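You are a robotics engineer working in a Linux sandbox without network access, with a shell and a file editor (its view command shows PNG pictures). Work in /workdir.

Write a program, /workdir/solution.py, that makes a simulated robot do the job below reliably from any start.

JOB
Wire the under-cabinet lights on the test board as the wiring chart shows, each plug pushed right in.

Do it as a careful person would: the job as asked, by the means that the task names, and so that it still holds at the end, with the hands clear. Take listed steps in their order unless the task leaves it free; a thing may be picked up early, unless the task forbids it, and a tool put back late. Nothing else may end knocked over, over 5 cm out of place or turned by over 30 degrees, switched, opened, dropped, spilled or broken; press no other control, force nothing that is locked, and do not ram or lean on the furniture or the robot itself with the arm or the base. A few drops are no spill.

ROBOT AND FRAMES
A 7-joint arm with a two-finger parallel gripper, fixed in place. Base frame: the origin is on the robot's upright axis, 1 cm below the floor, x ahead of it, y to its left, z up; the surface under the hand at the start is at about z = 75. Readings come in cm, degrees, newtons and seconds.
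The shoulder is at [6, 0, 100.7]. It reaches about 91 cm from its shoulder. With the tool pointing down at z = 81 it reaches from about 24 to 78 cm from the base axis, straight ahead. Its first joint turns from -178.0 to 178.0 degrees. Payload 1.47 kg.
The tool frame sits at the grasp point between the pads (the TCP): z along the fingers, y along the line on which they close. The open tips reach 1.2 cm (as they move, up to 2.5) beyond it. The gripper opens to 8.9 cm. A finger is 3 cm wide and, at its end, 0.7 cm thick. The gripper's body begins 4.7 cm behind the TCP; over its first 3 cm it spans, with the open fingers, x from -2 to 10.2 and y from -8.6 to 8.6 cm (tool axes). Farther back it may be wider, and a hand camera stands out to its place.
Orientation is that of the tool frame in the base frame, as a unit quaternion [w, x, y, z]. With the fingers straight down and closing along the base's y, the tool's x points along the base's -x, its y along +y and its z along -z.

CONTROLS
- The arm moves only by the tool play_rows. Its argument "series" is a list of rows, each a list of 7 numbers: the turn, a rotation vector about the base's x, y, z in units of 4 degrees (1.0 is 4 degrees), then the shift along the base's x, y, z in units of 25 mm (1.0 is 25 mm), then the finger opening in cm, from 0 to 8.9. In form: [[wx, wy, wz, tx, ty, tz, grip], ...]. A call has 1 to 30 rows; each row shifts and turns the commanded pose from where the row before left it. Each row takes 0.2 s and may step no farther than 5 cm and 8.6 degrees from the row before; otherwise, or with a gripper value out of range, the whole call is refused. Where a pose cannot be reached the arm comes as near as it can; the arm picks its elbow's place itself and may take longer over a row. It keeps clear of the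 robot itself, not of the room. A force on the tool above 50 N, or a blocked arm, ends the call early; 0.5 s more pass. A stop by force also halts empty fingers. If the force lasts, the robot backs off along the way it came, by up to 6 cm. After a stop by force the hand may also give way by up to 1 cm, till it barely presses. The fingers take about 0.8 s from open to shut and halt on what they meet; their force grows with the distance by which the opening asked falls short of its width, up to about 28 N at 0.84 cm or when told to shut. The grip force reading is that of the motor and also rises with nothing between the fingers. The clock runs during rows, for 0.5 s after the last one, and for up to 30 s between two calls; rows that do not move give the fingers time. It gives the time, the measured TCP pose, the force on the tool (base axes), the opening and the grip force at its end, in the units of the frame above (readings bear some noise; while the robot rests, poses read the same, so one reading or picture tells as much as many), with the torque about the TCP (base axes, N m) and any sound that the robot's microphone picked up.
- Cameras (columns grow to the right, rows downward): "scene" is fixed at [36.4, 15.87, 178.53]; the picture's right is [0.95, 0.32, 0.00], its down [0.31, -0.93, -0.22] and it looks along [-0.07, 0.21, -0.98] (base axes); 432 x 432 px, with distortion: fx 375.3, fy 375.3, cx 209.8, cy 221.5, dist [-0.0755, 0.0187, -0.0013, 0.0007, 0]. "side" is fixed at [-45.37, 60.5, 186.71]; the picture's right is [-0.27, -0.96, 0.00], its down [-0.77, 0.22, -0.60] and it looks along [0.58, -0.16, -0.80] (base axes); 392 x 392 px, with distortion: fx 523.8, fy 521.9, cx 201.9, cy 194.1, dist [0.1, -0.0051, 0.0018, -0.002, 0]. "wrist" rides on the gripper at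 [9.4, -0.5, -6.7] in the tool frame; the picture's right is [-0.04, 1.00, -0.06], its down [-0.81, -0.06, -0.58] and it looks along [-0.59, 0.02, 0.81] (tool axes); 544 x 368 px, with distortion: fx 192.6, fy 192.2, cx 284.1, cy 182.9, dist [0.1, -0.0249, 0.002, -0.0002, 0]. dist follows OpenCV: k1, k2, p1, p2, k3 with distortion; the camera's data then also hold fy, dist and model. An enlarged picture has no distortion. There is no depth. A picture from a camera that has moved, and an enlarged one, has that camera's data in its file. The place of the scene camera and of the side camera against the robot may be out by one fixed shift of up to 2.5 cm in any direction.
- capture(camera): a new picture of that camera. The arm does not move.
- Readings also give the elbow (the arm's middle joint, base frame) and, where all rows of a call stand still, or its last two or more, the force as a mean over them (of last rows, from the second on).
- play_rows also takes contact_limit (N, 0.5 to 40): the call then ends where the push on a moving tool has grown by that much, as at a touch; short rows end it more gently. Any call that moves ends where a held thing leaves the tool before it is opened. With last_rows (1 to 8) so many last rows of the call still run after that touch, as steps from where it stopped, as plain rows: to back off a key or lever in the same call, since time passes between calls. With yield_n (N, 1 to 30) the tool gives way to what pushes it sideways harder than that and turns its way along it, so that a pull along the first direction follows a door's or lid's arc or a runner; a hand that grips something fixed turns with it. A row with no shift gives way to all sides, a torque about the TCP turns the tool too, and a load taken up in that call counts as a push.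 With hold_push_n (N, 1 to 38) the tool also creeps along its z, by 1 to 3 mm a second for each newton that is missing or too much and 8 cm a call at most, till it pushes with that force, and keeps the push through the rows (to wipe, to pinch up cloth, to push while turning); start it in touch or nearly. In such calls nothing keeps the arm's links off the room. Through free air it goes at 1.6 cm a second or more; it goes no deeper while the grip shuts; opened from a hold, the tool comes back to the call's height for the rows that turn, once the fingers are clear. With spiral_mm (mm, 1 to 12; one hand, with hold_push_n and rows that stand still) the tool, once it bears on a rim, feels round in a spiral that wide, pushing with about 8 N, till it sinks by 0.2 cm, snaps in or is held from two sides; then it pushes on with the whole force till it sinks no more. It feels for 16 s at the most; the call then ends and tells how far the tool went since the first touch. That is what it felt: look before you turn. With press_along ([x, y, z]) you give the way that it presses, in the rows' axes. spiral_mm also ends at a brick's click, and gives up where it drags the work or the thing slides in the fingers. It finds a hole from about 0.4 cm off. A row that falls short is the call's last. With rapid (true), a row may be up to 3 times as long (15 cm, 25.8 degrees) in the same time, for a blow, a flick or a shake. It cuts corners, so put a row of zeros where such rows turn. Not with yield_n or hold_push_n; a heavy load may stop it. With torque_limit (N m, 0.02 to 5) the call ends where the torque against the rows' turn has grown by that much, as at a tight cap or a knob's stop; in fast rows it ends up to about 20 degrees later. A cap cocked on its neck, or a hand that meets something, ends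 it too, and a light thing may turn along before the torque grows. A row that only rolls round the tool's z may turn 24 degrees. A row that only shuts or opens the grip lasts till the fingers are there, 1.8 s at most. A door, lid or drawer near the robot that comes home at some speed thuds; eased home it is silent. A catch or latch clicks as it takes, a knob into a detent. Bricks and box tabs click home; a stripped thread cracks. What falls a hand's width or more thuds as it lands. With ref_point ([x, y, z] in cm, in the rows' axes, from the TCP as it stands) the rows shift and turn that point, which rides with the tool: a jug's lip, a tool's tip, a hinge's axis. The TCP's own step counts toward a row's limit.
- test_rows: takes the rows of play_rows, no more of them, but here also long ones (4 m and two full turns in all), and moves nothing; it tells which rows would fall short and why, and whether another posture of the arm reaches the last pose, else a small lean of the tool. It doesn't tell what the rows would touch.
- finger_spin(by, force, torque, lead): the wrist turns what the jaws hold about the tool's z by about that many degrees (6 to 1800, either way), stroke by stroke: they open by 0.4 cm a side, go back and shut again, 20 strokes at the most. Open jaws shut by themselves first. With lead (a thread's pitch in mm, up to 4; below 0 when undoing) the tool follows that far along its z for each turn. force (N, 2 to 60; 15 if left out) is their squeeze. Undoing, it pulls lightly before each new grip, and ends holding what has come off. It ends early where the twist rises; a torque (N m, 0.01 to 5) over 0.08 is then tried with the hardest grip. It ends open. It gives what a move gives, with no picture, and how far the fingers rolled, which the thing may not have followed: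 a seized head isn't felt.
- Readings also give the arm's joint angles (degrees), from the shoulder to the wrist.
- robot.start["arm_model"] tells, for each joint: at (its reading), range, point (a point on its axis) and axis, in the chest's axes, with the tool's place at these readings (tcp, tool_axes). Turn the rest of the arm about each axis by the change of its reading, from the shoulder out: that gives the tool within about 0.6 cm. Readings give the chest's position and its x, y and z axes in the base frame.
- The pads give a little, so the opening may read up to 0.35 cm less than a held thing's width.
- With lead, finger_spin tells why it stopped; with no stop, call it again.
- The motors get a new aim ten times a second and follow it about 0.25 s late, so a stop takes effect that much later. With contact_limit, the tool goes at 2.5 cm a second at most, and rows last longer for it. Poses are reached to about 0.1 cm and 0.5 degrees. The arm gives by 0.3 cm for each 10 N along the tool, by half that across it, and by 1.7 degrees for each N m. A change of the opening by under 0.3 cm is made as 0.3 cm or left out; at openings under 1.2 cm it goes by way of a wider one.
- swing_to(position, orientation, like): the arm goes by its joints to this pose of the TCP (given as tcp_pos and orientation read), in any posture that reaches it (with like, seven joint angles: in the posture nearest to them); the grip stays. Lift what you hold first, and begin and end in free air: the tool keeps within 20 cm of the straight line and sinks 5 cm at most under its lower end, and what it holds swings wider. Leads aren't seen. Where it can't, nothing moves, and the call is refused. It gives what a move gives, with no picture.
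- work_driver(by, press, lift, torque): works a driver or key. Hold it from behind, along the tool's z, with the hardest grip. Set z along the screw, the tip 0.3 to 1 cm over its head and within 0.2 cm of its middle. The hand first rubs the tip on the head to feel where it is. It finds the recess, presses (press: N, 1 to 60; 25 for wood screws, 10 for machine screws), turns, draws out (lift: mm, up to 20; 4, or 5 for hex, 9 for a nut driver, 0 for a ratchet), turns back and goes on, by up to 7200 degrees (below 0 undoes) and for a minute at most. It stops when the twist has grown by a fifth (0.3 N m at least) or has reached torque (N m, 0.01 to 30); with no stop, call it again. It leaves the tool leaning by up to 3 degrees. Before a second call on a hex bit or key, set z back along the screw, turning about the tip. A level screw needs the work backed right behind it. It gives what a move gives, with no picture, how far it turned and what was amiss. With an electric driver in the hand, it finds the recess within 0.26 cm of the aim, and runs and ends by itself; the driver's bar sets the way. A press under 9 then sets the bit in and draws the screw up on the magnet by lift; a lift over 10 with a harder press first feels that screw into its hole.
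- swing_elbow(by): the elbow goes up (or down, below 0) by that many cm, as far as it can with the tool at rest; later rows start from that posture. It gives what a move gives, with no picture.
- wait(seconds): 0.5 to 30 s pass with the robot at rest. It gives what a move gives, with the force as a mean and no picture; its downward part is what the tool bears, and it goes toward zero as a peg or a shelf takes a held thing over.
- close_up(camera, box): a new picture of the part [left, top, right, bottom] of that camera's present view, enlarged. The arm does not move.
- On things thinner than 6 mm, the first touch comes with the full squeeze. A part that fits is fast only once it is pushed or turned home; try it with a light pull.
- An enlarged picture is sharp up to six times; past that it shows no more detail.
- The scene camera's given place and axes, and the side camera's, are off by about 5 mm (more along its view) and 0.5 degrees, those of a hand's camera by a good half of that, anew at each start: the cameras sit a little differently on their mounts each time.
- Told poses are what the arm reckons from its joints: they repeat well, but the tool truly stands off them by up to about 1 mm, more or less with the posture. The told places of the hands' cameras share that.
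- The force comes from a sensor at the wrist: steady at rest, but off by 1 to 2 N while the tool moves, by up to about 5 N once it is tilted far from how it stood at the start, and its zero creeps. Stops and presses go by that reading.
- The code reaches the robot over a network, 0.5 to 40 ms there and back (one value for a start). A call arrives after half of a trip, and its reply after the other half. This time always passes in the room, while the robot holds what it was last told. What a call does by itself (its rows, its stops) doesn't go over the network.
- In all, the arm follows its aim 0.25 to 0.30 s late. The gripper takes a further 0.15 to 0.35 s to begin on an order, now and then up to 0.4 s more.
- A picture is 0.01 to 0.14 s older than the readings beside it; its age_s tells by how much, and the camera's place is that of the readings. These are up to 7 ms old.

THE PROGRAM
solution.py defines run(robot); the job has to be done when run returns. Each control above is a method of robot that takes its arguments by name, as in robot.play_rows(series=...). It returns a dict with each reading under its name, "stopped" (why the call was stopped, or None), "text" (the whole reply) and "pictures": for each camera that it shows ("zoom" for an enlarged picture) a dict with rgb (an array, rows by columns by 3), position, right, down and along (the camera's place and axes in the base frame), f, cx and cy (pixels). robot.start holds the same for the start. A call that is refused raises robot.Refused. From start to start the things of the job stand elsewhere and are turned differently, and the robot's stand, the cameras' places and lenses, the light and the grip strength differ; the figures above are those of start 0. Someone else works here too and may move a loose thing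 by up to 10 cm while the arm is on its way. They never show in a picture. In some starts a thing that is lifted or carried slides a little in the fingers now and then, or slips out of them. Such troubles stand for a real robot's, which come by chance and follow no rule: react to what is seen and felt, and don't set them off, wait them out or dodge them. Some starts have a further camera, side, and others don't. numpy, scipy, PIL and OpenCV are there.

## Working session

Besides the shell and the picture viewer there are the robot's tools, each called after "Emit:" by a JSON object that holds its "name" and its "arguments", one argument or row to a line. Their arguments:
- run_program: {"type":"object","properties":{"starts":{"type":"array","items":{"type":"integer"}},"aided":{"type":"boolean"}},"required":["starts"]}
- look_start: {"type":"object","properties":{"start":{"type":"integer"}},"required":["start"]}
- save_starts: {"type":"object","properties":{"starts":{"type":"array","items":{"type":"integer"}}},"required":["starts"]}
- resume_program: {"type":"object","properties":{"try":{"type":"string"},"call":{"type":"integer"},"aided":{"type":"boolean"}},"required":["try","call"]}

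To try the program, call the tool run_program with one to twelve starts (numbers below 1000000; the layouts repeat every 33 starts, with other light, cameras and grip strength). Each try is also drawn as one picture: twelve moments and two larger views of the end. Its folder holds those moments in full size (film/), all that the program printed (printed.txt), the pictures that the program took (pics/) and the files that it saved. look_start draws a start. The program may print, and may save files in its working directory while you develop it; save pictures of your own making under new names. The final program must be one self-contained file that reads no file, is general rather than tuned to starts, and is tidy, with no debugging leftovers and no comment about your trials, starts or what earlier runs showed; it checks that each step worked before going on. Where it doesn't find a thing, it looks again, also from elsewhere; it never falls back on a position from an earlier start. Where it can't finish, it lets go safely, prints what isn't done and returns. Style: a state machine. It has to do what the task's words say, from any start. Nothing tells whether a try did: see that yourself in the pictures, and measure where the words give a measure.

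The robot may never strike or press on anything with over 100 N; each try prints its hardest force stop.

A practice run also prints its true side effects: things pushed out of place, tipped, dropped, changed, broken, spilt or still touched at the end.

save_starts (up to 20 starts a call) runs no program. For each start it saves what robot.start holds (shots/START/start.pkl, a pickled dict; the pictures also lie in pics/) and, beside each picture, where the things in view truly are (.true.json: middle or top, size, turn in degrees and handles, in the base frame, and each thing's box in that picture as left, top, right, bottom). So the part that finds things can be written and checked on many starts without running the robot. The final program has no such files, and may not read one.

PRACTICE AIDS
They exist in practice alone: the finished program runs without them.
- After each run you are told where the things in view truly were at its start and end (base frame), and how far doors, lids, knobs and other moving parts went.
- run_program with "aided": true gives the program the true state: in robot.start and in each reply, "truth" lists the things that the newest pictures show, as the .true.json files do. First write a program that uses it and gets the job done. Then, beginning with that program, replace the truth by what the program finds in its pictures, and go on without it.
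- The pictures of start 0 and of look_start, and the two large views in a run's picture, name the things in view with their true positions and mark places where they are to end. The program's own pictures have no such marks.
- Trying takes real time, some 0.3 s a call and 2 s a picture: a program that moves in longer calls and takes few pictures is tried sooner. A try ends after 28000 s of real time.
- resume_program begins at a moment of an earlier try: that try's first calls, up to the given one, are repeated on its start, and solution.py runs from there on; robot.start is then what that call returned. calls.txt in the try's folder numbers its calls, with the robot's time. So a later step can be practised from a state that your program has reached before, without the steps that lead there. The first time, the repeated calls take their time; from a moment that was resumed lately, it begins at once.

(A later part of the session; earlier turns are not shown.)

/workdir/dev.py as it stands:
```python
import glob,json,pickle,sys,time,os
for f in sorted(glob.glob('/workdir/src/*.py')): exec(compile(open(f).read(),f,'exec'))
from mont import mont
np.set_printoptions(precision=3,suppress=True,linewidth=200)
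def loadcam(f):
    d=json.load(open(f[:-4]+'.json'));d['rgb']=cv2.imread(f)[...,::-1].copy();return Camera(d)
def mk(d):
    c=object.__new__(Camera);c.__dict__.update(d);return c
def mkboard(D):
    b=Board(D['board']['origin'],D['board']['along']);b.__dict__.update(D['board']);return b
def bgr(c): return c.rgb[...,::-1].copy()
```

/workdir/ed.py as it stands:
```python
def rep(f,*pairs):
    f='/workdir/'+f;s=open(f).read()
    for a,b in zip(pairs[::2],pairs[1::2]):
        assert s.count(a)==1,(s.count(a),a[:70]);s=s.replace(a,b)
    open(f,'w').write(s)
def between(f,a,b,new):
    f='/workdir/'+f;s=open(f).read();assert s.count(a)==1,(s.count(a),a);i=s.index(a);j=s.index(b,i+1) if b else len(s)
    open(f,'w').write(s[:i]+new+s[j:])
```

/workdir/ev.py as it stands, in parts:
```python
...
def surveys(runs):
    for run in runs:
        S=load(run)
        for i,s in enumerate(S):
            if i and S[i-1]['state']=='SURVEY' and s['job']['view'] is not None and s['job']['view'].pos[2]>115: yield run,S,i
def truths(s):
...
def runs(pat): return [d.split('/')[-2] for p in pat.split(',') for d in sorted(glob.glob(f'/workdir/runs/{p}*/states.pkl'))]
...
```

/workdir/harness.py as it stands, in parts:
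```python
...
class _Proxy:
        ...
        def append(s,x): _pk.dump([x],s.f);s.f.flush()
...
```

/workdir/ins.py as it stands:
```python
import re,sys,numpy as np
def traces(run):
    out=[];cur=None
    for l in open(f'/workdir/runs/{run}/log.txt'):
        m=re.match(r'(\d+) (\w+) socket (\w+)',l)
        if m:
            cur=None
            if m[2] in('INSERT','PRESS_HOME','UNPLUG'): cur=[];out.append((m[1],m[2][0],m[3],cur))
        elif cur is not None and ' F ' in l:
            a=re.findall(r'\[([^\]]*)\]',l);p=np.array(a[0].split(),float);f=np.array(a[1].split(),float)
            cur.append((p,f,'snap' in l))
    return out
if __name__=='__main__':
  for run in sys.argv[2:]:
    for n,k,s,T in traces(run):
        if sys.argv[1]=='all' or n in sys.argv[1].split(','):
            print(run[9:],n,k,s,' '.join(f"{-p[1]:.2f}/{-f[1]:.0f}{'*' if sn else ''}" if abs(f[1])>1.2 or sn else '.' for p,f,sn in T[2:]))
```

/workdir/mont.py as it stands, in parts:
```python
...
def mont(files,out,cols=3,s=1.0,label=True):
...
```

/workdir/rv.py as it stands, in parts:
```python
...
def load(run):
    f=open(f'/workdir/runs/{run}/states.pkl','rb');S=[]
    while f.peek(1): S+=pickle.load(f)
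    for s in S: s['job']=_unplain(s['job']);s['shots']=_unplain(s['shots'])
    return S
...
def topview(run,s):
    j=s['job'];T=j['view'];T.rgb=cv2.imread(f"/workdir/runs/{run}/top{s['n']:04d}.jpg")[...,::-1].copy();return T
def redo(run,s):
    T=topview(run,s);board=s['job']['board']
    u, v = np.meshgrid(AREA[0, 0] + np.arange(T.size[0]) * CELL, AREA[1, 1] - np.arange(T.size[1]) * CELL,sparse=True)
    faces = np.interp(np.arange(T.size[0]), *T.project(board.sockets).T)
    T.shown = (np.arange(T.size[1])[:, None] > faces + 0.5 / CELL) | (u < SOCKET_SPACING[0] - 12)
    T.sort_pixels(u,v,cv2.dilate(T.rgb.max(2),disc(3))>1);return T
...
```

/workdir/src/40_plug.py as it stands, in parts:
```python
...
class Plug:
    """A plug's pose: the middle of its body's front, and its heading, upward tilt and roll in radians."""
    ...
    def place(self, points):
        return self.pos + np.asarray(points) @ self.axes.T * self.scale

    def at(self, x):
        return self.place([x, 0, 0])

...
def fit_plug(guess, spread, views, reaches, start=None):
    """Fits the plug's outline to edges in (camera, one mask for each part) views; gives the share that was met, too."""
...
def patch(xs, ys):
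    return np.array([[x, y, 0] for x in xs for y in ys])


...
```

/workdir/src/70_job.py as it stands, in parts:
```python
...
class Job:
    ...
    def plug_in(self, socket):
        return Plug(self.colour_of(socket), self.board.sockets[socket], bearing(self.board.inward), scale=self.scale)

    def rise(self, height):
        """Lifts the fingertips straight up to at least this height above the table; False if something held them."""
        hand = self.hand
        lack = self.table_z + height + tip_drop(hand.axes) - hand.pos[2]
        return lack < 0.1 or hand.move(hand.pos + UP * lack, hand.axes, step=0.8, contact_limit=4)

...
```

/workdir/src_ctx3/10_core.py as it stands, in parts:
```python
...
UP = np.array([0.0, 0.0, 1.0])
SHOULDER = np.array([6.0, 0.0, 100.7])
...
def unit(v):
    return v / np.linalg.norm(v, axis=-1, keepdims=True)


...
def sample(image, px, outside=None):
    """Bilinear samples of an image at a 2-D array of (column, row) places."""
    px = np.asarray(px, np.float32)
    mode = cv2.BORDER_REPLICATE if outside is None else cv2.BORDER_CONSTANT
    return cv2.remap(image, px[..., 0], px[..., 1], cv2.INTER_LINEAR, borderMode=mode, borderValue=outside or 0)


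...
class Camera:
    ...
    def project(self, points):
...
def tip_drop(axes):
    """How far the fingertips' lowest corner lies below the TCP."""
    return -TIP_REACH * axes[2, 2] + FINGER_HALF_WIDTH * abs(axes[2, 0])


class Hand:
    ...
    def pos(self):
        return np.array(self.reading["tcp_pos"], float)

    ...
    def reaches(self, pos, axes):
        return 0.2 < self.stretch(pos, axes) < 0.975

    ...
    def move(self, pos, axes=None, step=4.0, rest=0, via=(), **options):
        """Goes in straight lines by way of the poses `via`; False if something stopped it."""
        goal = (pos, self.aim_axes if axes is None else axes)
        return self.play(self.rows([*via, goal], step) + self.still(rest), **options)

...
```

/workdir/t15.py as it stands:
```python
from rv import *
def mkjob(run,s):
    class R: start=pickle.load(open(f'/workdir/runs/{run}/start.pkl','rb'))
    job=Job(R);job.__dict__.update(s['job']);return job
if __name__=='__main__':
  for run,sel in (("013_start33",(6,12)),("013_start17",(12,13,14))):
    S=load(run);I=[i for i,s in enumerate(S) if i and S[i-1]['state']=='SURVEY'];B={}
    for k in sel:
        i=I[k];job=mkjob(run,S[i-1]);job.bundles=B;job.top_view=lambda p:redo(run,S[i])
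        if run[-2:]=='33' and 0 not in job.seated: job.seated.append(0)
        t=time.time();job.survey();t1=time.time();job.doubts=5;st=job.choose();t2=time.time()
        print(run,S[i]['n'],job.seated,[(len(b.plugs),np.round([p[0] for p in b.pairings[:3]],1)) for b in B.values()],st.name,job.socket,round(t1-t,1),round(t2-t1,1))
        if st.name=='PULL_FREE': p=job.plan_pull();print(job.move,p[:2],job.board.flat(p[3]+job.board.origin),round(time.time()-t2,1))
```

Emit:
{"name": "run_program", "arguments": {
  "starts": [12,14,16,17,18,19,20],
  "aided": true
}}

```text
start 12: the program ran to its end; ended at 857 s after 696 calls; force stops 0; side effects: none; picture: runs/020_start12/film.png
truly, at the start (base frame, cm): black lead middle [19.0, 58.8, 74.4]; black lead plug middle [17.5, 66.4, 74.7], turned -22.0 degrees; black lead plug middle [19.4, 71.0, 74.7], turned 11.0 degrees; black lead middle [15.7, 43.9, 74.4]; black lead plug middle [25.3, 49.7, 74.7], turned -68.0 degrees; black lead plug middle [26.7, 42.9, 74.8], turned -81.0 degrees; white lead middle [26.7, 41.9, 74.4]; white lead plug middle [34.2, 50.5, 74.7], turned -60.0 degrees; white lead plug middle [37.9, 44.3, 74.7], turned -60.0 degrees; white lead middle [44.6, 31.3, 74.6]; white lead plug middle [42.9, 39.5, 74.7], turned -11.0 degrees; white lead plug middle [48.2, 43.6, 74.7], turned -8.0 degrees; white lead middle [50.0, 27.7, 74.4]; white lead plug middle [56.0, 34.6, 74.7], turned -49.0 degrees; white lead plug middle [58.1, 33.0, 74.7], turned -40.0 degrees; white lead middle [45.4, 12.0, 74.4]
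truly, at the end (base frame, cm): black lead middle [27.1, 61.2, 76.2]; black lead plug middle [26.8, 72.1, 77.2], turned -46.0 degrees; black lead plug middle [31.3, 67.3, 77.2], turned -47.0 degrees; black lead middle [32.1, 51.5, 76.0]; black lead plug middle [34.2, 64.2, 77.2], turned -47.0 degrees; black lead plug middle [44.9, 52.6, 77.2], turned -47.0 degrees; white lead middle [36.2, 46.6, 75.5]; white lead plug middle [39.6, 58.4, 77.2], turned -47.0 degrees; white lead plug middle [49.0, 48.2, 77.2], turned -48.0 degrees; white lead middle [50.8, 32.7, 75.6]; white lead plug middle [51.1, 45.9, 77.2], turned -46.0 degrees; white lead plug middle [64.9, 31.5, 77.2], turned -48.0 degrees; white lead middle [55.6, 29.2, 75.5]; white lead plug middle [53.2, 43.7, 77.2], turned -47.0 degrees; white lead plug middle [69.8, 26.5, 77.2], turned -48.0 degrees; white lead middle [45.5, 36.9, 75.7]
All six leads are plugged in as the chart shows.

start 14: the program ran to its end; ended at 716 s after 611 calls; force stops 0; side effects: none; picture: runs/020_start14/film.png
truly, at the start (base frame, cm): black lead middle [8.0, 49.6, 73.5]; black lead plug middle [14.2, 60.9, 73.8], turned -39.0 degrees; black lead plug middle [15.7, 52.6, 73.8], turned -17.0 degrees; black lead middle [15.8, 37.2, 73.6]; black lead plug middle [22.5, 49.5, 73.8], turned -40.0 degrees; black lead plug middle [26.2, 36.7, 73.8], turned -48.0 degrees; white lead middle [22.8, 34.9, 73.5]; white lead plug middle [32.0, 41.7, 73.8], turned -72.0 degrees; white lead plug middle [34.2, 34.8, 73.8], turned -72.0 degrees; white lead middle [27.3, 19.9, 73.5]; white lead plug middle [35.5, 27.6, 73.8], turned -47.0 degrees; white lead plug middle [38.6, 18.1, 73.8], turned -84.0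 degrees; white lead middle [44.0, 11.1, 73.5]; white lead plug middle [45.0, 21.3, 73.8], turned -5.0 degrees; white lead plug middle [52.3, 19.1, 73.8], turned -52.0 degrees; white lead middle [40.7, 0.7, 73.4]
truly, at the end (base frame, cm): black lead middle [18.7, 50.4, 74.7]; black lead plug middle [24.1, 59.7, 76.3], turned -46.0 degrees; black lead plug middle [28.7, 55.0, 76.2], turned -46.0 degrees; black lead middle [29.4, 39.5, 74.8]; black lead plug middle [31.6, 51.9, 76.3], turned -46.0 degrees; black lead plug middle [42.5, 40.5, 76.3], turned -46.0 degrees; white lead middle [34.2, 33.8, 74.6]; white lead plug middle [37.1, 46.2, 76.3], turned -46.0 degrees; white lead plug middle [46.6, 36.0, 76.2], turned -47.0 degrees; white lead middle [43.4, 25.4, 74.7]; white lead plug middle [44.6, 38.3, 76.2], turned -46.0 degrees; white lead plug middle [56.5, 26.0, 76.2], turned -46.0 degrees; white lead middle [48.8, 20.2, 74.5]; white lead plug middle [48.8, 33.9, 76.2], turned -46.0 degrees; white lead plug middle [62.8, 19.7, 76.3], turned -46.0 degrees; white lead middle [52.7, 16.7, 74.8]
All six leads are plugged in as the chart shows.

start 16: the program ran to its end; ended at 939 s after 838 calls; force stops 0; side effects: none; picture: runs/020_start16/film.png
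truly, at the start (base frame, cm): black lead middle [6.8, 50.6, 74.3]; black lead plug middle [8.3, 62.9, 74.5], turned -21.0 degrees; black lead plug middle [15.7, 56.3, 74.5], turned -31.0 degrees; black lead middle [13.1, 50.0, 74.4]; black lead plug middle [21.0, 61.4, 74.5], turned -20.0 degrees; black lead plug middle [20.7, 51.4, 74.5], turned -43.0 degrees; white lead middle [26.2, 35.1, 74.4]; white lead plug middle [24.1, 44.9, 74.5], turned -23.0 degrees; white lead plug middle [31.6, 46.3, 74.5], turned 0.0 degrees; white lead middle [34.1, 38.9, 74.4]; white lead plug middle [41.4, 47.6, 74.5], turned -50.0 degrees; white lead plug middle [41.7, 44.5, 74.5], turned -38.0 degrees; white lead middle [41.7, 34.7, 74.1]; white lead plug middle [52.6, 40.0, 74.5], turned -70.0 degrees; white lead plug middle [52.0, 29.0, 74.5], turned -104.0 degrees; white lead middle [55.1, 10.8, 74.1]
truly, at the end (base frame, cm): black lead middle [14.6, 58.7, 75.5]; black lead plug middle [18.6, 68.8, 77.0], turned -38.0 degrees; black lead plug middle [23.6, 64.8, 77.0], turned -38.0 degrees; black lead middle [26.3, 49.7, 75.5]; black lead plug middle [27.0, 62.1, 77.0], turned -38.0 degrees; black lead plug middle [39.2, 52.5, 77.0], turned -40.0 degrees; white lead middle [31.8, 44.8, 75.5]; white lead plug middle [33.2, 57.3, 77.0], turned -38.0 degrees; white lead plug middle [44.1, 48.6, 77.0], turned -39.0 degrees; white lead middle [42.1, 37.6, 75.4]; white lead plug middle [41.7, 50.5, 77.0], turned -38.0 degrees; white lead plug middle [55.1, 39.9, 76.9], turned -39.0 degrees; white lead middle [48.3, 32.9, 75.3]; white lead plug middle [46.6, 46.6, 77.0], turned -37.0 degrees; white lead plug middle [62.2, 34.4, 76.9], turned -39.0 degrees; white lead middle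 [52.5, 30.0, 75.6]
All six leads are plugged in as the chart shows.

start 17: the program ran to its end; ended at 901 s after 710 calls; force stops 0; side effects: none; picture: runs/020_start17/film.png
truly, at the start (base frame, cm): black lead middle [18.0, 61.5, 73.5]; black lead plug middle [26.3, 64.7, 73.8], turned -59.0 degrees; black lead plug middle [27.7, 66.6, 73.8], turned -81.0 degrees; black lead middle [22.4, 44.6, 73.7]; black lead plug middle [27.7, 56.8, 73.8], turned -32.0 degrees; black lead plug middle [30.6, 47.0, 73.9], turned -66.0 degrees; white lead middle [32.0, 44.9, 73.6]; white lead plug middle [41.8, 51.2, 73.8], turned -76.0 degrees; white lead plug middle [43.5, 44.2, 73.8], turned -77.0 degrees; white lead middle [44.8, 25.6, 73.4]; white lead plug middle [53.6, 34.4, 73.8], turned -60.0 degrees; white lead plug middle [52.5, 28.3, 73.8], turned -35.0 degrees; white lead middle [47.5, 21.6, 73.6]; white lead plug middle [55.1, 33.0, 73.8], turned -48.0 degrees; white lead plug middle [57.2, 21.7, 73.8], turned -36.0 degrees; white lead middle [58.3, -1.8, 73.4]
truly, at the end (base frame, cm): black lead middle [29.8, 55.8, 74.7]; black lead plug middle [36.5, 62.9, 76.3], turned -51.0 degrees; black lead plug middle [40.5, 58.0, 76.3], turned -52.0 degrees; black lead middle [41.5, 41.3, 74.6]; black lead plug middle [43.2, 54.6, 76.3], turned -51.0 degrees; black lead plug middle [52.9, 42.4, 76.3], turned -52.0 degrees; white lead middle [44.1, 36.3, 74.7]; white lead plug middle [48.1, 48.4, 76.3], turned -51.0 degrees; white lead plug middle [56.7, 37.4, 76.3], turned -52.0 degrees; white lead middle [52.6, 27.0, 74.7]; white lead plug middle [54.9, 39.9, 76.3], turned -51.0 degrees; white lead plug middle [65.5, 26.6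, 76.3], turned -52.0 degrees; white lead middle [61.0, 18.0, 74.7]; white lead plug middle [60.7, 32.6, 76.3], turned -51.0 degrees; white lead plug middle [75.6, 14.2, 76.3], turned -52.0 degrees; white lead middle [57.1, 21.1, 74.8]
All six leads are plugged in as the chart shows.

start 18: the program ran to its end; ended at 744 s after 689 calls; force stops 0; side effects: none; picture: runs/020_start18/film.png
truly, at the start (base frame, cm): black lead middle [-0.1, 68.1, 74.4]; black lead plug middle [2.9, 78.4, 74.7], turned -34.0 degrees; black lead plug middle [9.5, 74.8, 74.7], turned -44.0 degrees; black lead middle [14.4, 54.8, 74.4]; black lead plug middle [13.3, 63.6, 74.7], turned -22.0 degrees; black lead plug middle [19.4, 66.5, 74.7], turned -18.0 degrees; white lead middle [24.6, 46.2, 74.4]; white lead plug middle [30.4, 55.6, 74.7], turned -46.0 degrees; white lead plug middle [36.7, 49.0, 74.7], turned -65.0 degrees; white lead middle [31.0, 33.4, 74.4]; white lead plug middle [37.2, 44.1, 74.7], turned -38.0 degrees; white lead plug middle [37.5, 38.7, 74.7], turned -29.0 degrees; white lead middle [43.1, 30.4, 74.4]; white lead plug middle [49.2, 36.3, 74.7], turned -76.0 degrees; white lead plug middle [53.6, 36.6, 74.7], turned -44.0 degrees; white lead middle [46.1, 20.7, 74.4]
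truly, at the end (base frame, cm): black lead middle [11.8, 63.9, 75.9]; black lead plug middle [16.1, 73.9, 77.3], turned -43.0 degrees; black lead plug middle [20.9, 69.6, 77.2], turned -42.0 degrees; black lead middle [23.2, 53.7, 75.7]; black lead plug middle [24.1, 66.7, 77.2], turned -42.0 degrees; black lead plug middle [35.6, 56.2, 77.2], turned -43.0 degrees; white lead middle [28.0, 48.9, 75.5]; white lead plug middle [29.9, 61.4, 77.2], turned -42.0 degrees; white lead plug middle [40.2, 52.0, 77.2], turned -42.0 degrees; white lead middle [37.7, 41.0, 75.6]; white lead plug middle [37.9, 54.0, 77.2], turned -42.0 degrees; white lead plug middle [50.6, 42.6, 77.2], turned -43.0 degrees; white lead middle [43.3, 36.0, 75.6]; white lead plug middle [42.5, 49.9, 77.2], turned -42.0 degrees; white lead plug middle [57.3, 36.6, 77.2], turned -43.0 degrees; white lead middle [47.5, 32.9, 75.9]
All six leads are plugged in as the chart shows.

start 19: the program ran to its end; ended at 994 s after 836 calls; force stops 0; side effects: none; picture: runs/020_start19/film.png
truly, at the start (base frame, cm): black lead middle [14.8, 61.2, 73.9]; black lead plug middle [13.5, 73.6, 74.2], turned -6.0 degrees; black lead plug middle [21.9, 69.0, 74.2], turned -18.0 degrees; black lead middle [14.2, 49.8, 73.9]; black lead plug middle [26.9, 52.4, 74.2], turned -74.0 degrees; black lead plug middle [22.2, 46.2, 74.2], turned -82.0 degrees; white lead middle [31.9, 39.9, 73.9]; white lead plug middle [34.7, 45.7, 74.3], turned -65.0 degrees; white lead plug middle [36.3, 51.7, 74.2], turned -6.0 degrees; white lead middle [34.3, 32.4, 74.2]; white lead plug middle [39.5, 42.8, 74.3], turned -59.0 degrees; white lead plug middle [47.4, 31.6, 74.3], turned -73.0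 degrees; white lead middle [43.5, 27.5, 74.1]; white lead plug middle [45.7, 39.6, 74.2], turned -17.0 degrees; white lead plug middle [51.8, 33.9, 74.3], turned -26.0 degrees; white lead middle [51.1, 23.4, 73.9]
truly, at the end (base frame, cm): black lead middle [19.0, 60.6, 75.1]; black lead plug middle [23.9, 70.3, 76.7], turned -45.0 degrees; black lead plug middle [28.4, 65.8, 76.7], turned -45.0 degrees; black lead middle [29.4, 50.3, 75.2]; black lead plug middle [31.5, 62.7, 76.7], turned -45.0 degrees; black lead plug middle [42.4, 51.7, 76.7], turned -45.0 degrees; white lead middle [34.3, 45.0, 74.9]; white lead plug middle [37.0, 57.2, 76.7], turned -45.0 degrees; white lead plug middle [46.9, 47.2, 76.7], turned -45.0 degrees; white lead middle [53.4, 28.2, 75.4]; white lead plug middle [51.3, 42.7, 76.7], turned -45.0 degrees; white lead plug middle [68.1, 26.0, 76.7], turned -46.0 degrees; white lead middle [43.6, 36.1, 75.1]; white lead plug middle [44.7, 49.5, 76.7], turned -44.0 degrees; white lead plug middle [56.7, 37.3, 76.7], turned -46.0 degrees; white lead middle [50.0, 30.2, 75.0]
All six leads are plugged in as the chart shows.

start 20: the program ran to its end; ended at 759 s after 686 calls; force stops 0; side effects: none; picture: runs/020_start20/film.png
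truly, at the start (base frame, cm): black lead middle [4.1, 47.4, 73.4]; black lead plug middle [4.7, 57.9, 73.7], turned -22.0 degrees; black lead plug middle [11.2, 56.5, 73.7], turned -24.0 degrees; black lead middle [21.7, 46.1, 73.4]; black lead plug middle [23.8, 58.7, 73.7], turned -38.0 degrees; black lead plug middle [28.7, 52.5, 73.7], turned -4.0 degrees; white lead middle [33.0, 29.1, 73.4]; white lead plug middle [28.2, 37.5, 73.7], turned 28.0 degrees; white lead plug middle [43.5, 39.6, 73.7], turned -43.0 degrees; white lead middle [41.6, 26.5, 73.4]; white lead plug middle [45.2, 34.6, 73.7], turned -53.0 degrees; white lead plug middle [49.5, 35.5, 73.7], turned -32.0 degrees; white lead middle [43.6, 12.9, 73.3]; white lead plug middle [47.2, 22.0, 73.7], turned -30.0 degrees; white lead plug middle [51.9, 21.5, 73.7], turned -34.0 degrees; white lead middle [56.7, 11.5, 73.4]
truly, at the end (base frame, cm): black lead middle [20.7, 55.4, 74.7]; black lead plug middle [24.7, 65.6, 76.2], turned -40.0 degrees; black lead plug middle [29.6, 61.5, 76.2], turned -40.0 degrees; black lead middle [32.6, 45.6, 74.7]; black lead plug middle [32.9, 58.8, 76.2], turned -40.0 degrees; black lead plug middle [44.8, 48.7, 76.2], turned -40.0 degrees; white lead middle [36.6, 42.4, 74.4]; white lead plug middle [39.0, 53.7, 76.2], turned -39.0 degrees; white lead plug middle [49.7, 44.8, 76.2], turned -40.0 degrees; white lead middle [47.6, 33.7, 74.6]; white lead plug middle [47.3, 46.8, 76.2], turned -39.0 degrees; white lead plug middle [60.5, 35.8, 76.2], turned -40.0 degrees; white lead middle [53.6, 28.9, 74.7]; white lead plug middle [52.1, 42.8, 76.2], turned -40.0 degrees; white lead plug middle [67.4, 30.1, 76.2], turned -40.0 degrees; white lead middle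 [57.8, 26.1, 74.7]
All six leads are plugged in as the chart shows.
```

```bash
cd /workdir && python3 seq.py 020 && python3 - <<'EOF'
from ev import *
ims=[]
for run in runs('020'):
    L=list(surveys([run]));_,S,i=L[-1];im=bgr(topview(run,S[i]))[:480,300:1800].copy();cv2.putText(im,run,(10,460),0,1.3,(0,0,255),3);ims.append(im)
mont(ims,'v/a.png',3,0.42)
EOF
```

```text
start12  [0]0 [1]1 [2]11 [3]10 [4]7 [5]8 [6]6 [7]3 [8]5 [9]F [10]F [11]9 [12]2 [13]W6F [14]4 [15]  5.1 285 MB [(0, 1), (2, 4), (3, 6), (7, 10), (8, 11)] depth -0.0 0.1
start14  [0]7 [1]11 [2]8 [3]10 [4]9 [5]5 [6]6 [7]3 [8]2 [9]4 [10]1 [11]0 [12]  4.8 288 MB [(0, 1), (2, 4), (3, 6), (5, 9), (7, 10)] depth -0.1 0.1
start16  [0]10 [1]7 [2]9 [3]5 [4]F [5]F [6]6 [7]3 [8]2 [9]4 [10]F [11]1 [12]0 [13]W6F [14]11 [15]F [16]8 [17]  4.7 285 MB [(0, 1), (2, 4), (3, 6), (5, 9), (7, 10)] depth 0.0 0.1
start17  [0]11 [1]W6F [2]8 [3]9 [4]5 [5]6 [6]3 [7]7 [8]10 [9]4 [10]2 [11]F [12]1 [13]F [14]0'' [15]  4.3 288 MB [(0, 1), (2, 4), (3, 6), (5, 9), (8, 11)] depth -0.2 -0.0
start18  [0]6 [1]3 [2]4 [3]2 [4]5 [5]9 [6]7 [7]10 [8]8 [9]11' [10]1 [11]0 [12]  5.5 283 MB [(0, 1), (2, 4), (3, 6), (5, 9), (7, 10)] depth 0.0 0.1
start19  [0]1 [1]0 [2]11 [3]<w0,6>9' [4]<w0,4>2 [5]<w0,4>6 [6]<w0,4>3 [7]<w0,4>4 [8]<w0,3> [9]<w0,3>F [10]<w0,2>ip [11]<w0,2>F [12]<w0,2>7 [13]5 [14]F [15]10 [16]F [17]F [18]F [19]8 [20]  4.9 280 MB [(0, 1), (2, 4), (3, 6), (5, 9), (8, 11)] depth -0.1 0.1
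start20  [0]3 [1]6 [2]4 [3]2 [4]5' [5]9 [6]10 [7]11 [8]8 [9]7 [10]1 [11]0 [12]  5.1 289 MB [(0, 1), (2, 4), (3, 6), (5, 9), (7, 10)] depth -0.1 0.0
```

View /workdir/v/a.png

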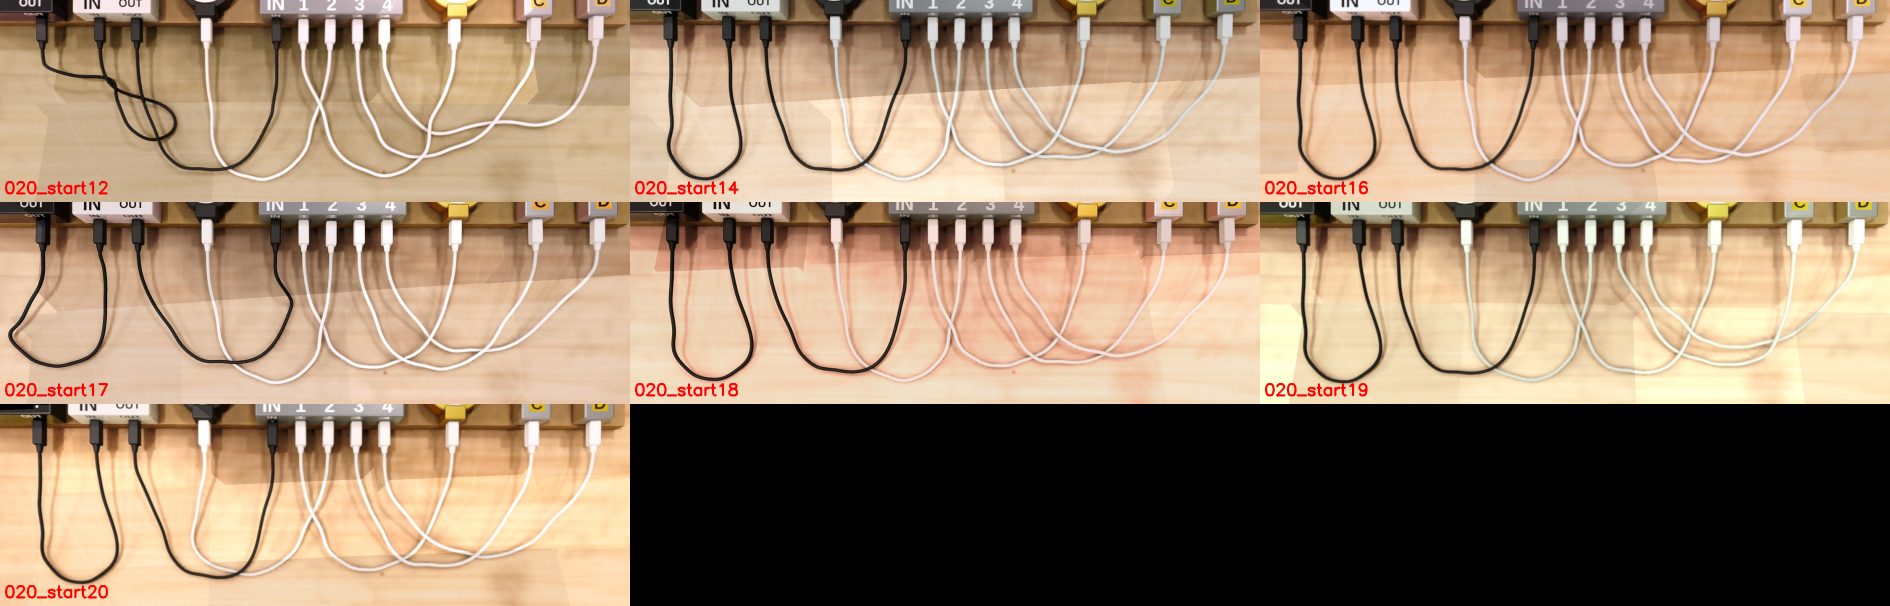

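View /workdir/runs/020_start16/film.png

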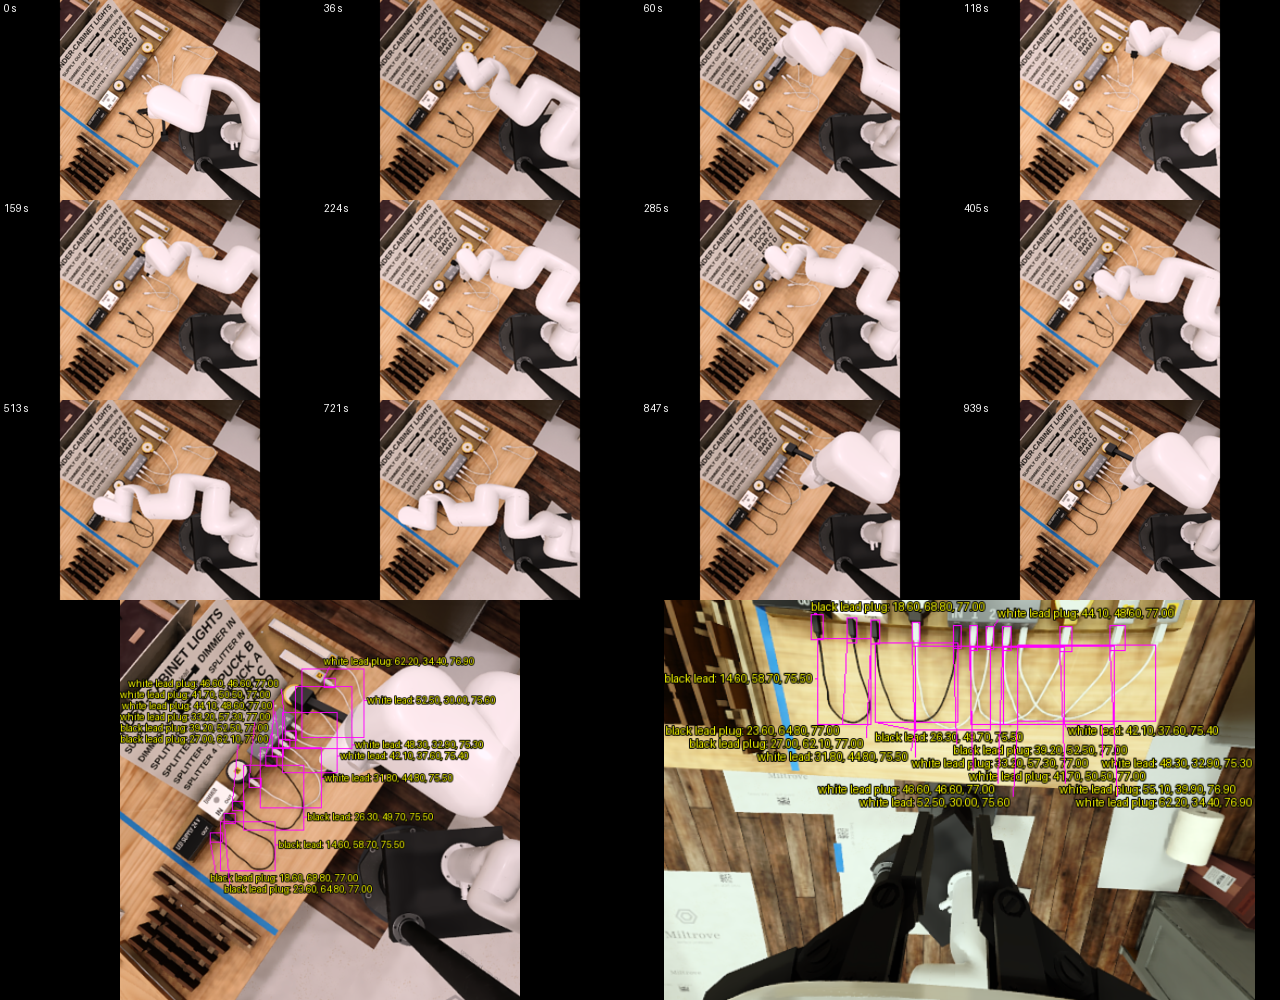

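```bash
cd /workdir && for r in 12 16 17; do python3 - <<EOF
import re
L=open('runs/020_start$r/log.txt').read().split('\n')
for i,l in enumerate(L):
    if 'WITHDRAW' in l and 'SURVEY' not in L[i+2] and 'SURVEY' not in L[i+3]:
        print('\n'.join(re.sub(' +',' ',x)[:190] for x in L[i-3:i+7]))
EOF
done; python3 rv.py 020_start19 2,3,8,9,10,11,12,13,14,16,17,18
```

```text
 599 734.8 [-7.87 -1.71 5.07] F [-0.4 -0.6 -0.7] g 1.12 27.7
 600 736.7 [-7.87 -1.68 5.1 ] F [-0.2 0.1 0.1] g 1.73 0.0
 = [-0.08 0. 0.06] 0.32
600 WITHDRAW socket 2 t 736.7
 601 744.3 [-7.76 -1.87 22.18] F [-0.3 0.1 0.3] g 1.73 0.0 out of reach, approached as far as the arm can: row 23 (row 23: the arm is stretched; short by 0.9 cm and 0.0 [ 64. 63. 12. 21. -11
 602 750.6 [-7.83 -7.46 9.1 ] F [-0.2 0.4 0.3] g 1.73 0.0
 603 752.4 [-7.84 -7.48 9.07] F [-0.4 0.1 0.1] g 7.04 0.1
 604 753.7 [-7.9 -7.49 9.03] F [-0. 0.1 0.6] g 7.04 0.0
 605 760.7 [ -7.96 -15.44 22.79] F [-0.3 -0.3 0.4] g 7.04 0.1
 606 762.1 [ -7.97 -15.37 24.92] F [-0.3 -0.2 0.4] g 7.04 0.0
 648 727.7 [-18.53 -1.74 5.19] F [-0.1 -4.4 1.1] g 1.16 28.8
 649 729.5 [-18.52 -1.74 5.19] F [-0.1 0. 0.5] g 1.76 0.1
 = [ 0.01 -0. -0. ] 0.38
649 WITHDRAW socket 0 t 729.5
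 650 737.0 [-18.49 -1.71 22.2 ] F [0. 0.3 0.4] g 1.76 0.1 out of reach, approached as far as the arm can: row 23 (row 23: the arm is stretched; short by 0.8 cm and 0.0 [ 77. 62. 13. 22. -11.
 651 743.3 [-18.48 -7.56 9.08] F [0.2 0.5 0.6] g 1.76 0.0
 652 745.0 [-18.47 -7.6 9.03] F [0.4 0.3 0.5] g 6.96 0.0
 653 746.5 [-18.51 -7.49 9.03] F [-0. 0.2 0.4] g 6.96 0.0
 654 753.5 [-18.6 -15.47 22.83] F [0.1 0.4 0.1] g 6.96 0.1
 655 754.9 [-18.69 -15.46 24.84] F [-0. 0.4 0.1] g 6.96 0.1
 120 150.4 [43.96 -1.78 5.36] F [-1.1 -2.7 -1.1] g 1.17 27.7
 121 152.1 [44. -1.71 5.45] F [-0.1 -0.1 0.1] g 1.77 0.0
 = [ 0.04 0. -0.03] 0.61
121 WITHDRAW socket 11 t 152.1
 122 159.9 [43.87 -1.87 23. ] F [0. 0.2 0.3] g 1.77 0.0 out of reach, approached as far as the arm can: row 23 (row 23: the arm is stretched; short by 0.9 cm and 0.0 [ 16. 64. -14. 21. 8. 94
 123 166.5 [43.9 -7.59 8.92] F [-0.4 0.2 0.4] g 1.77 0.1
 124 168.2 [43.93 -7.55 8.97] F [-0.2 0.1 0.2] g 7.05 0.1
 125 169.7 [43.98 -7.45 9.04] F [ 0.9 -0.8 -0.3] g 7.05 0.0
 126 176.8 [ 44.01 -15.49 22.73] F [ 0.4 -0.7 -0.2] g 7.05 0.1
 127 178.2 [ 44. -15.48 24.96] F [ 0.6 -0.6 -0.1] g 7.05 0.0
```

View /workdir/v/a.png

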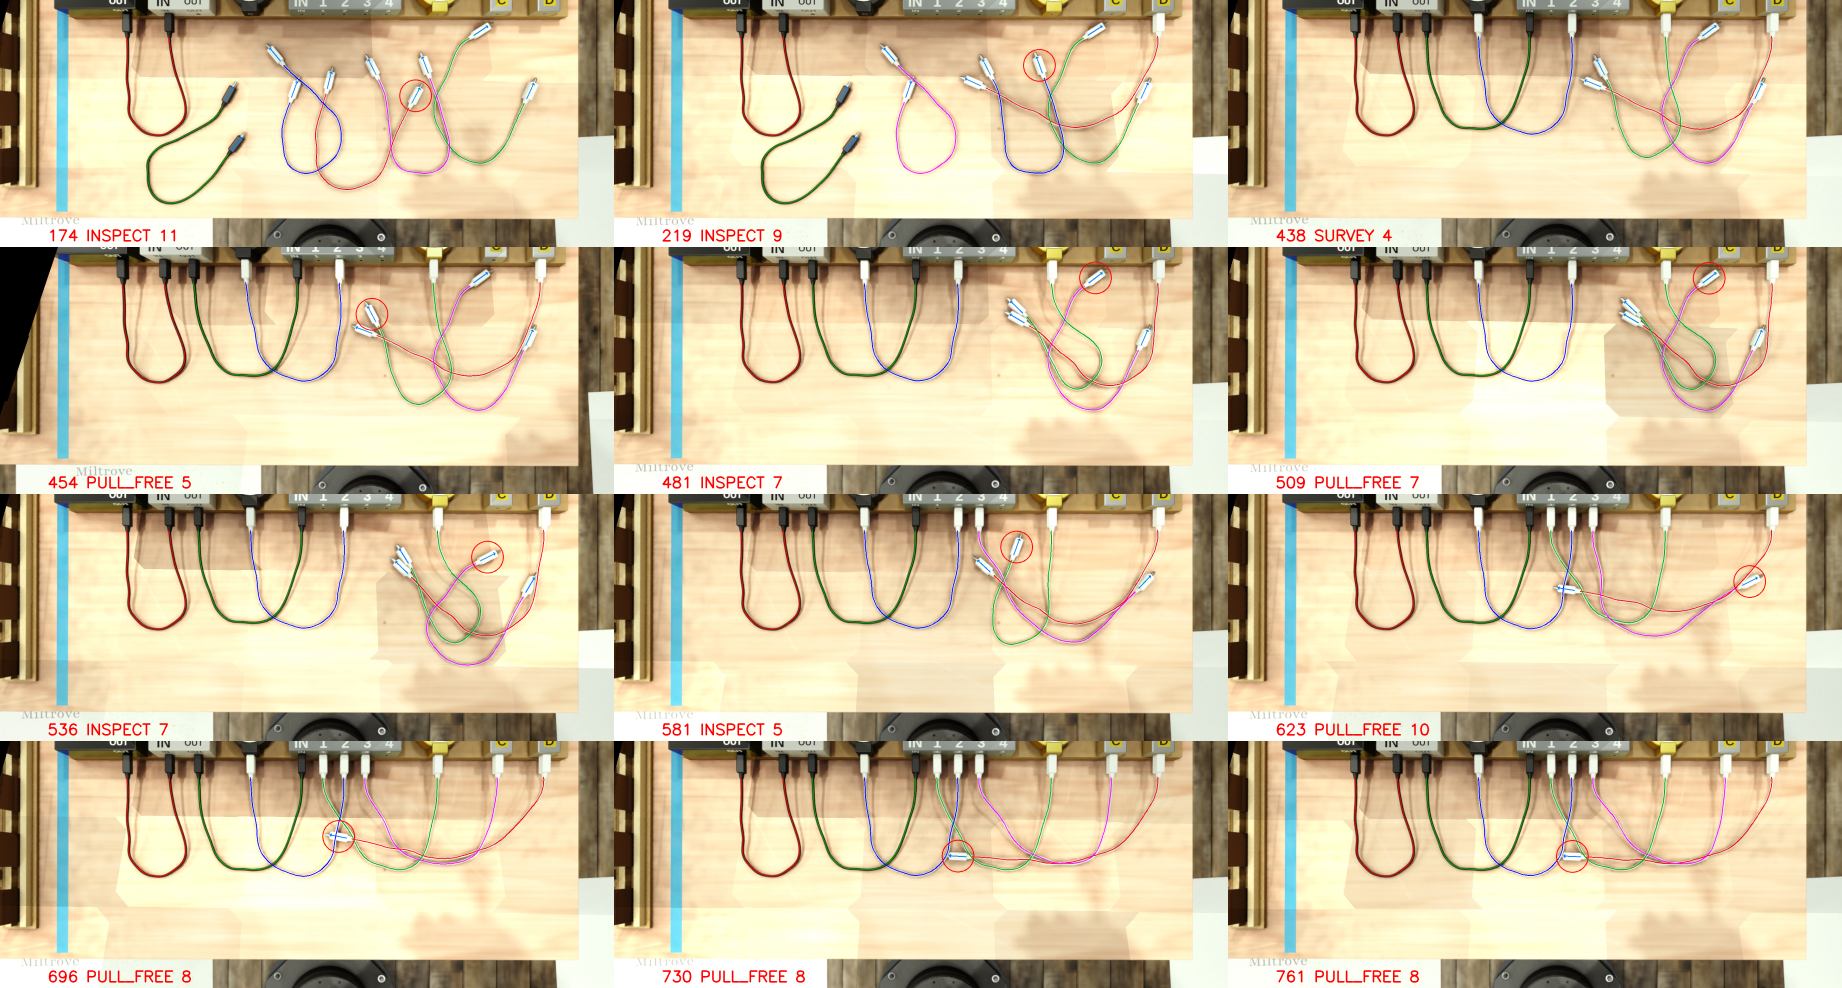

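```bash
cd /workdir && python3 - <<'EOF'
from ed import *
between('src/70_job.py',"    def rise(self, height):","    def setbacks_at",'''    def rise(self, height):
        """Lifts the fingertips to at least this height above the table; False if something held them."""
        hand = self.hand
        lack = self.table_z + height + tip_drop(hand.axes) - hand.pos[2]
        if lack < 0.1:
            return True
        goals = [hand.pos + UP * lack + unit((SHOULDER - hand.pos) * [1, 1, 0]) * back for back in range(15)]
        goal = next((goal for goal in goals if hand.reaches(goal, hand.axes)), goals[0])
        return hand.move(goal, hand.axes, via=[(hand.pos + UP * min(lack / 2, 3), hand.axes)], step=0.8, contact_limit=4)

''')
EOF
cat > t25.py <<'EOF'
from ev import *
R=[]
for run in runs(sys.argv[1]):
  for _,S,i in list(surveys([run]))[3::4]:
    s=S[i];job=mkjob(run,s);T=redo(run,s);b=job.board;TT=truths(s);out=[]
    for so in job.seated:
        p=job.plug_in(so);m=T.masks[p.colour]
        xs=np.arange(-4.2,-1.5,0.05)
        w=sample(m,T.project(p.place(patch(xs,np.linspace(-0.8,0.8,33)))).reshape(len(xs),33,2)).mean(1)*1.65
        f,sh=fit_plug(p,[0.5,0.5,0.01,0.05,0.01,0.01,0.005],[(T,[m,m])],[0.4,0.25,0.16])
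        t=min(TT,key=lambda t:np.linalg.norm(t['centre']-p.at(-1.215)));d=(t['centre']-p.at(-1.215))
        if np.linalg.norm(d)<1: R.append(((f.pos-p.pos)@b.inward,d@b.inward,sh,so));out.append(round(R[-1][0],2))
    print(run,s['n'],np.array(out))
R=np.array(R);print(R[:,:3].mean(0),R[:,:3].std(0),np.percentile(R[:,0],[0,1,5,95,100]))
EOF
python3 t25.py 020 | tail -32
```

```text
020_start12 223 [ 0.03  0.03 -0.05]
020_start12 394 [-0.03  0.   -0.08 -0.11 -0.15 -0.1  -0.19]
020_start12 533 [ 0.02  0.05 -0.05 -0.07 -0.12 -0.08 -0.15 -0.11]
020_start12 696 [-0.02  0.02 -0.08 -0.1  -0.14 -0.09 -0.15 -0.12  0.06  0.04]
020_start14 223 [0.03]
020_start14 397 [-0.03  0.05  0.01 -0.07 -0.18]
020_start14 568 [-0.    0.07  0.05 -0.02 -0.16  0.    0.06  0.1   0.04]
020_start16 243 [-0.12 -0.17 -0.1 ]
020_start16 401 [-0.08 -0.14 -0.05 -0.15 -0.17]
020_start16 576 [-0.1  -0.17 -0.08 -0.17 -0.17 -0.09  0.04 -0.02]
020_start16 757 [-0.09 -0.14 -0.07 -0.14 -0.17 -0.04  0.09  0.02  0.06  0.08]
020_start17 216 [-0.31 -0.15]
020_start17 384 [-0.3  -0.14 -0.18 -0.21 -0.34 -0.22]
020_start17 557 [-0.27 -0.15 -0.19 -0.2  -0.32 -0.23 -0.13 -0.18]
020_start17 710 [-0.26 -0.12 -0.17 -0.2  -0.31 -0.21 -0.12 -0.13 -0.18 -0.19]
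020_start18 248 [-0.03 -0.03 -0.01]
020_start18 440 [0.03 0.05 0.05 0.09 0.05 0.06 0.03]
020_start18 641 [ 0.01  0.03  0.03  0.08  0.02  0.04  0.01 -0.03  0.06]
020_start19 219 [-0.13 -0.1  -0.17]
020_start19 393 [-0.11 -0.08 -0.19 -0.19 -0.08 -0.25 -0.22]
020_start19 509 [-0.11 -0.08 -0.19 -0.18 -0.07 -0.23 -0.22 -0.08]
020_start19 650 [-0.09 -0.08 -0.18 -0.19 -0.05 -0.29 -0.19 -0.09 -0.25]
020_start19 792 [-0.14 -0.12 -0.22 -0.25 -0.09 -0.27 -0.25 -0.13 -0.28]
020_start20 248 [-0.06 -0.12 -0.09]
020_start20 443 [-0.05 -0.09 -0.07  0.1  -0.11 -0.08 -0.16]
020_start20 638 [-0.05 -0.1  -0.09  0.1  -0.1  -0.06 -0.18 -0.1   0.07]
[-0.094 -0.001  0.677] [0.102 0.054 0.103] [-0.344 -0.316 -0.263  0.067  0.1  ]
```

```bash
cd /workdir && cat > t26.py <<'EOF'
from ev import *
from ins import traces
for run in runs(sys.argv[1]):
    S=load(run);T={n:t for n,k,s,t in traces(run)};E=[];O=[]
    for i,s in enumerate(S[:-1]):
        if s['state']=='INSERT' and S[i+1]['shots']:
            n,cam,pos,axes,tr=S[i+1]['shots'][0];h=s['job']['held'];F=axes*[1,-1,-1]
            P=[(np.array(t['centre'])-pos)@F-h.at(-1.215) for t in tr or [] if 'plug' in t['name']]
            e=min(P,key=np.linalg.norm,default=np.full(3,9))
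            t=T[str(s['n'])];f=np.array([-x[1][1]>5 for x in t],int);tries=(np.diff(f)>0).sum()
            if np.linalg.norm(e)<2.5: E.append(e)
            O.append((s['n'],s['job']['socket'],tries,e,S[i+1]['job'].get('seen',[0,0])[1],np.degrees(h.tilt)))
    m=np.median(E,0);print(run,m.round(2))
    for n,so,tries,e,seen,tilt in O:
        if tries>1 or 0.2<np.linalg.norm(e-m)<2.5 or np.linalg.norm(seen)>0.2: print('    ',n,'socket',so,'tries',tries,'true',(e-m).round(2),'seen',np.round(seen,2),'tilt',round(tilt))
EOF
python3 t26.py 020; python3 ins.py all 020_start17 | tail -4 | cut -c1-700
```

```text
020_start12 [ 0.01 -0.01 -0.  ]
020_start14 [ 0.01 -0.09 -0.07]
     147 socket 11 tries 1 true [-5.16 13.8  -4.33] seen [-0.18 -0.    0.12] tilt -1
020_start16 [ 0.03 -0.12 -0.05]
020_start17 [ 0.01 -0.07  0.1 ]
     666 socket 0 tries 3 true [0.   0.01 0.1 ] seen [-0.04  0.    0.03] tilt -4
020_start18 [ 0.04 -0.01  0.04]
     549 socket 11 tries 2 true [ 1.84  6.99 -1.91] seen [-0.02  0.    0.02] tilt 0
020_start19 [ 0.03  0.02 -0.03]
     231 socket 9 tries 2 true [ 0.05 -0.01 -0.19] seen [ 0.04  0.   -0.03] tilt 0
020_start20 [ 0.01 -0.01 -0.07]
     307 socket 5 tries 2 true [-0.04 -0.07 -0.15] seen [ 0.09  0.   -0.06] tilt 0
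17 481 I 4 . . 2.78/2 2.61/8 2.49/12 2.38/16 2.13/16 2.00/21* 2.03/2 .
17 525 I 2 . . 2.62/5 2.35/3 2.14/9 1.95/11 1.69/11* 1.68/18 . .
17 597 I 1 . . 2.67/7 2.42/6 2.33/9 2.18/16 2.10/20 1.71/17* . .
17 666 I 0 . . 2.86/6 2.84/13 . . . 2.87/2 2.85/9 2.85/14 . . . 2.85/2 2.69/4 2.58/8 2.46/13 2.37/17 2.03/15* 1.93/21 1.97/2 .
```

```bash
cd /workdir && cat > t25.py <<'EOF'
from ev import *
R=[]
def depth(p,T):
    m=T.masks[p.colour]
    xs=np.arange(-4.6,-1.4,0.05)
    w=sample(m,T.project(p.place(patch(xs,np.linspace(-0.8,0.8,33)))).reshape(len(xs),33,2)).mean(1)
    full,thin=w[-8:].mean(),w[:8].mean()
    return -np.clip((w-thin)/max(full-thin,0.1),0,1).sum()*0.05+1.6
for run in runs(sys.argv[1]):
  first={}
  for _,S,i in list(surveys([run]))[1::2]:
    s=S[i];job=mkjob(run,s);T=redo(run,s);b=job.board
    for so in job.seated:
        p=job.plug_in(so);m=T.masks[p.colour];r=[]
        for off in (0,0.3,0.6):
            q=Plug(p.colour,p.pos+b.inward*off,p.yaw,scale=p.scale)
            f,sh=fit_plug(q,[0.5,0.5,0.01,0.05,0.01,0.01,0.005],[(T,[m,m])],[0.4,0.25,0.16]);r+=[(f.pos-q.pos)@b.inward,depth(q,T)]
        r=np.array(r);R.append(r-np.tile(first.setdefault(so,r[:2]),3))
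print(np.percentile(R,[0,1,5,50,95,99,100],axis=0).T.round(2))
EOF
python3 t25.py 020 | tail -32
```

```text
[[-0.08 -0.07 -0.04  0.    0.04  0.06  0.08]
 [-0.09 -0.08 -0.05  0.    0.06  0.3   1.38]
 [-0.35 -0.34 -0.32 -0.26 -0.14  0.06  0.09]
 [-0.37 -0.36 -0.34 -0.29 -0.2   0.02  1.28]
 [-0.61 -0.6  -0.58 -0.47 -0.02  0.09  0.13]
 [-0.68 -0.66 -0.63 -0.57 -0.39 -0.04  1.23]]
```

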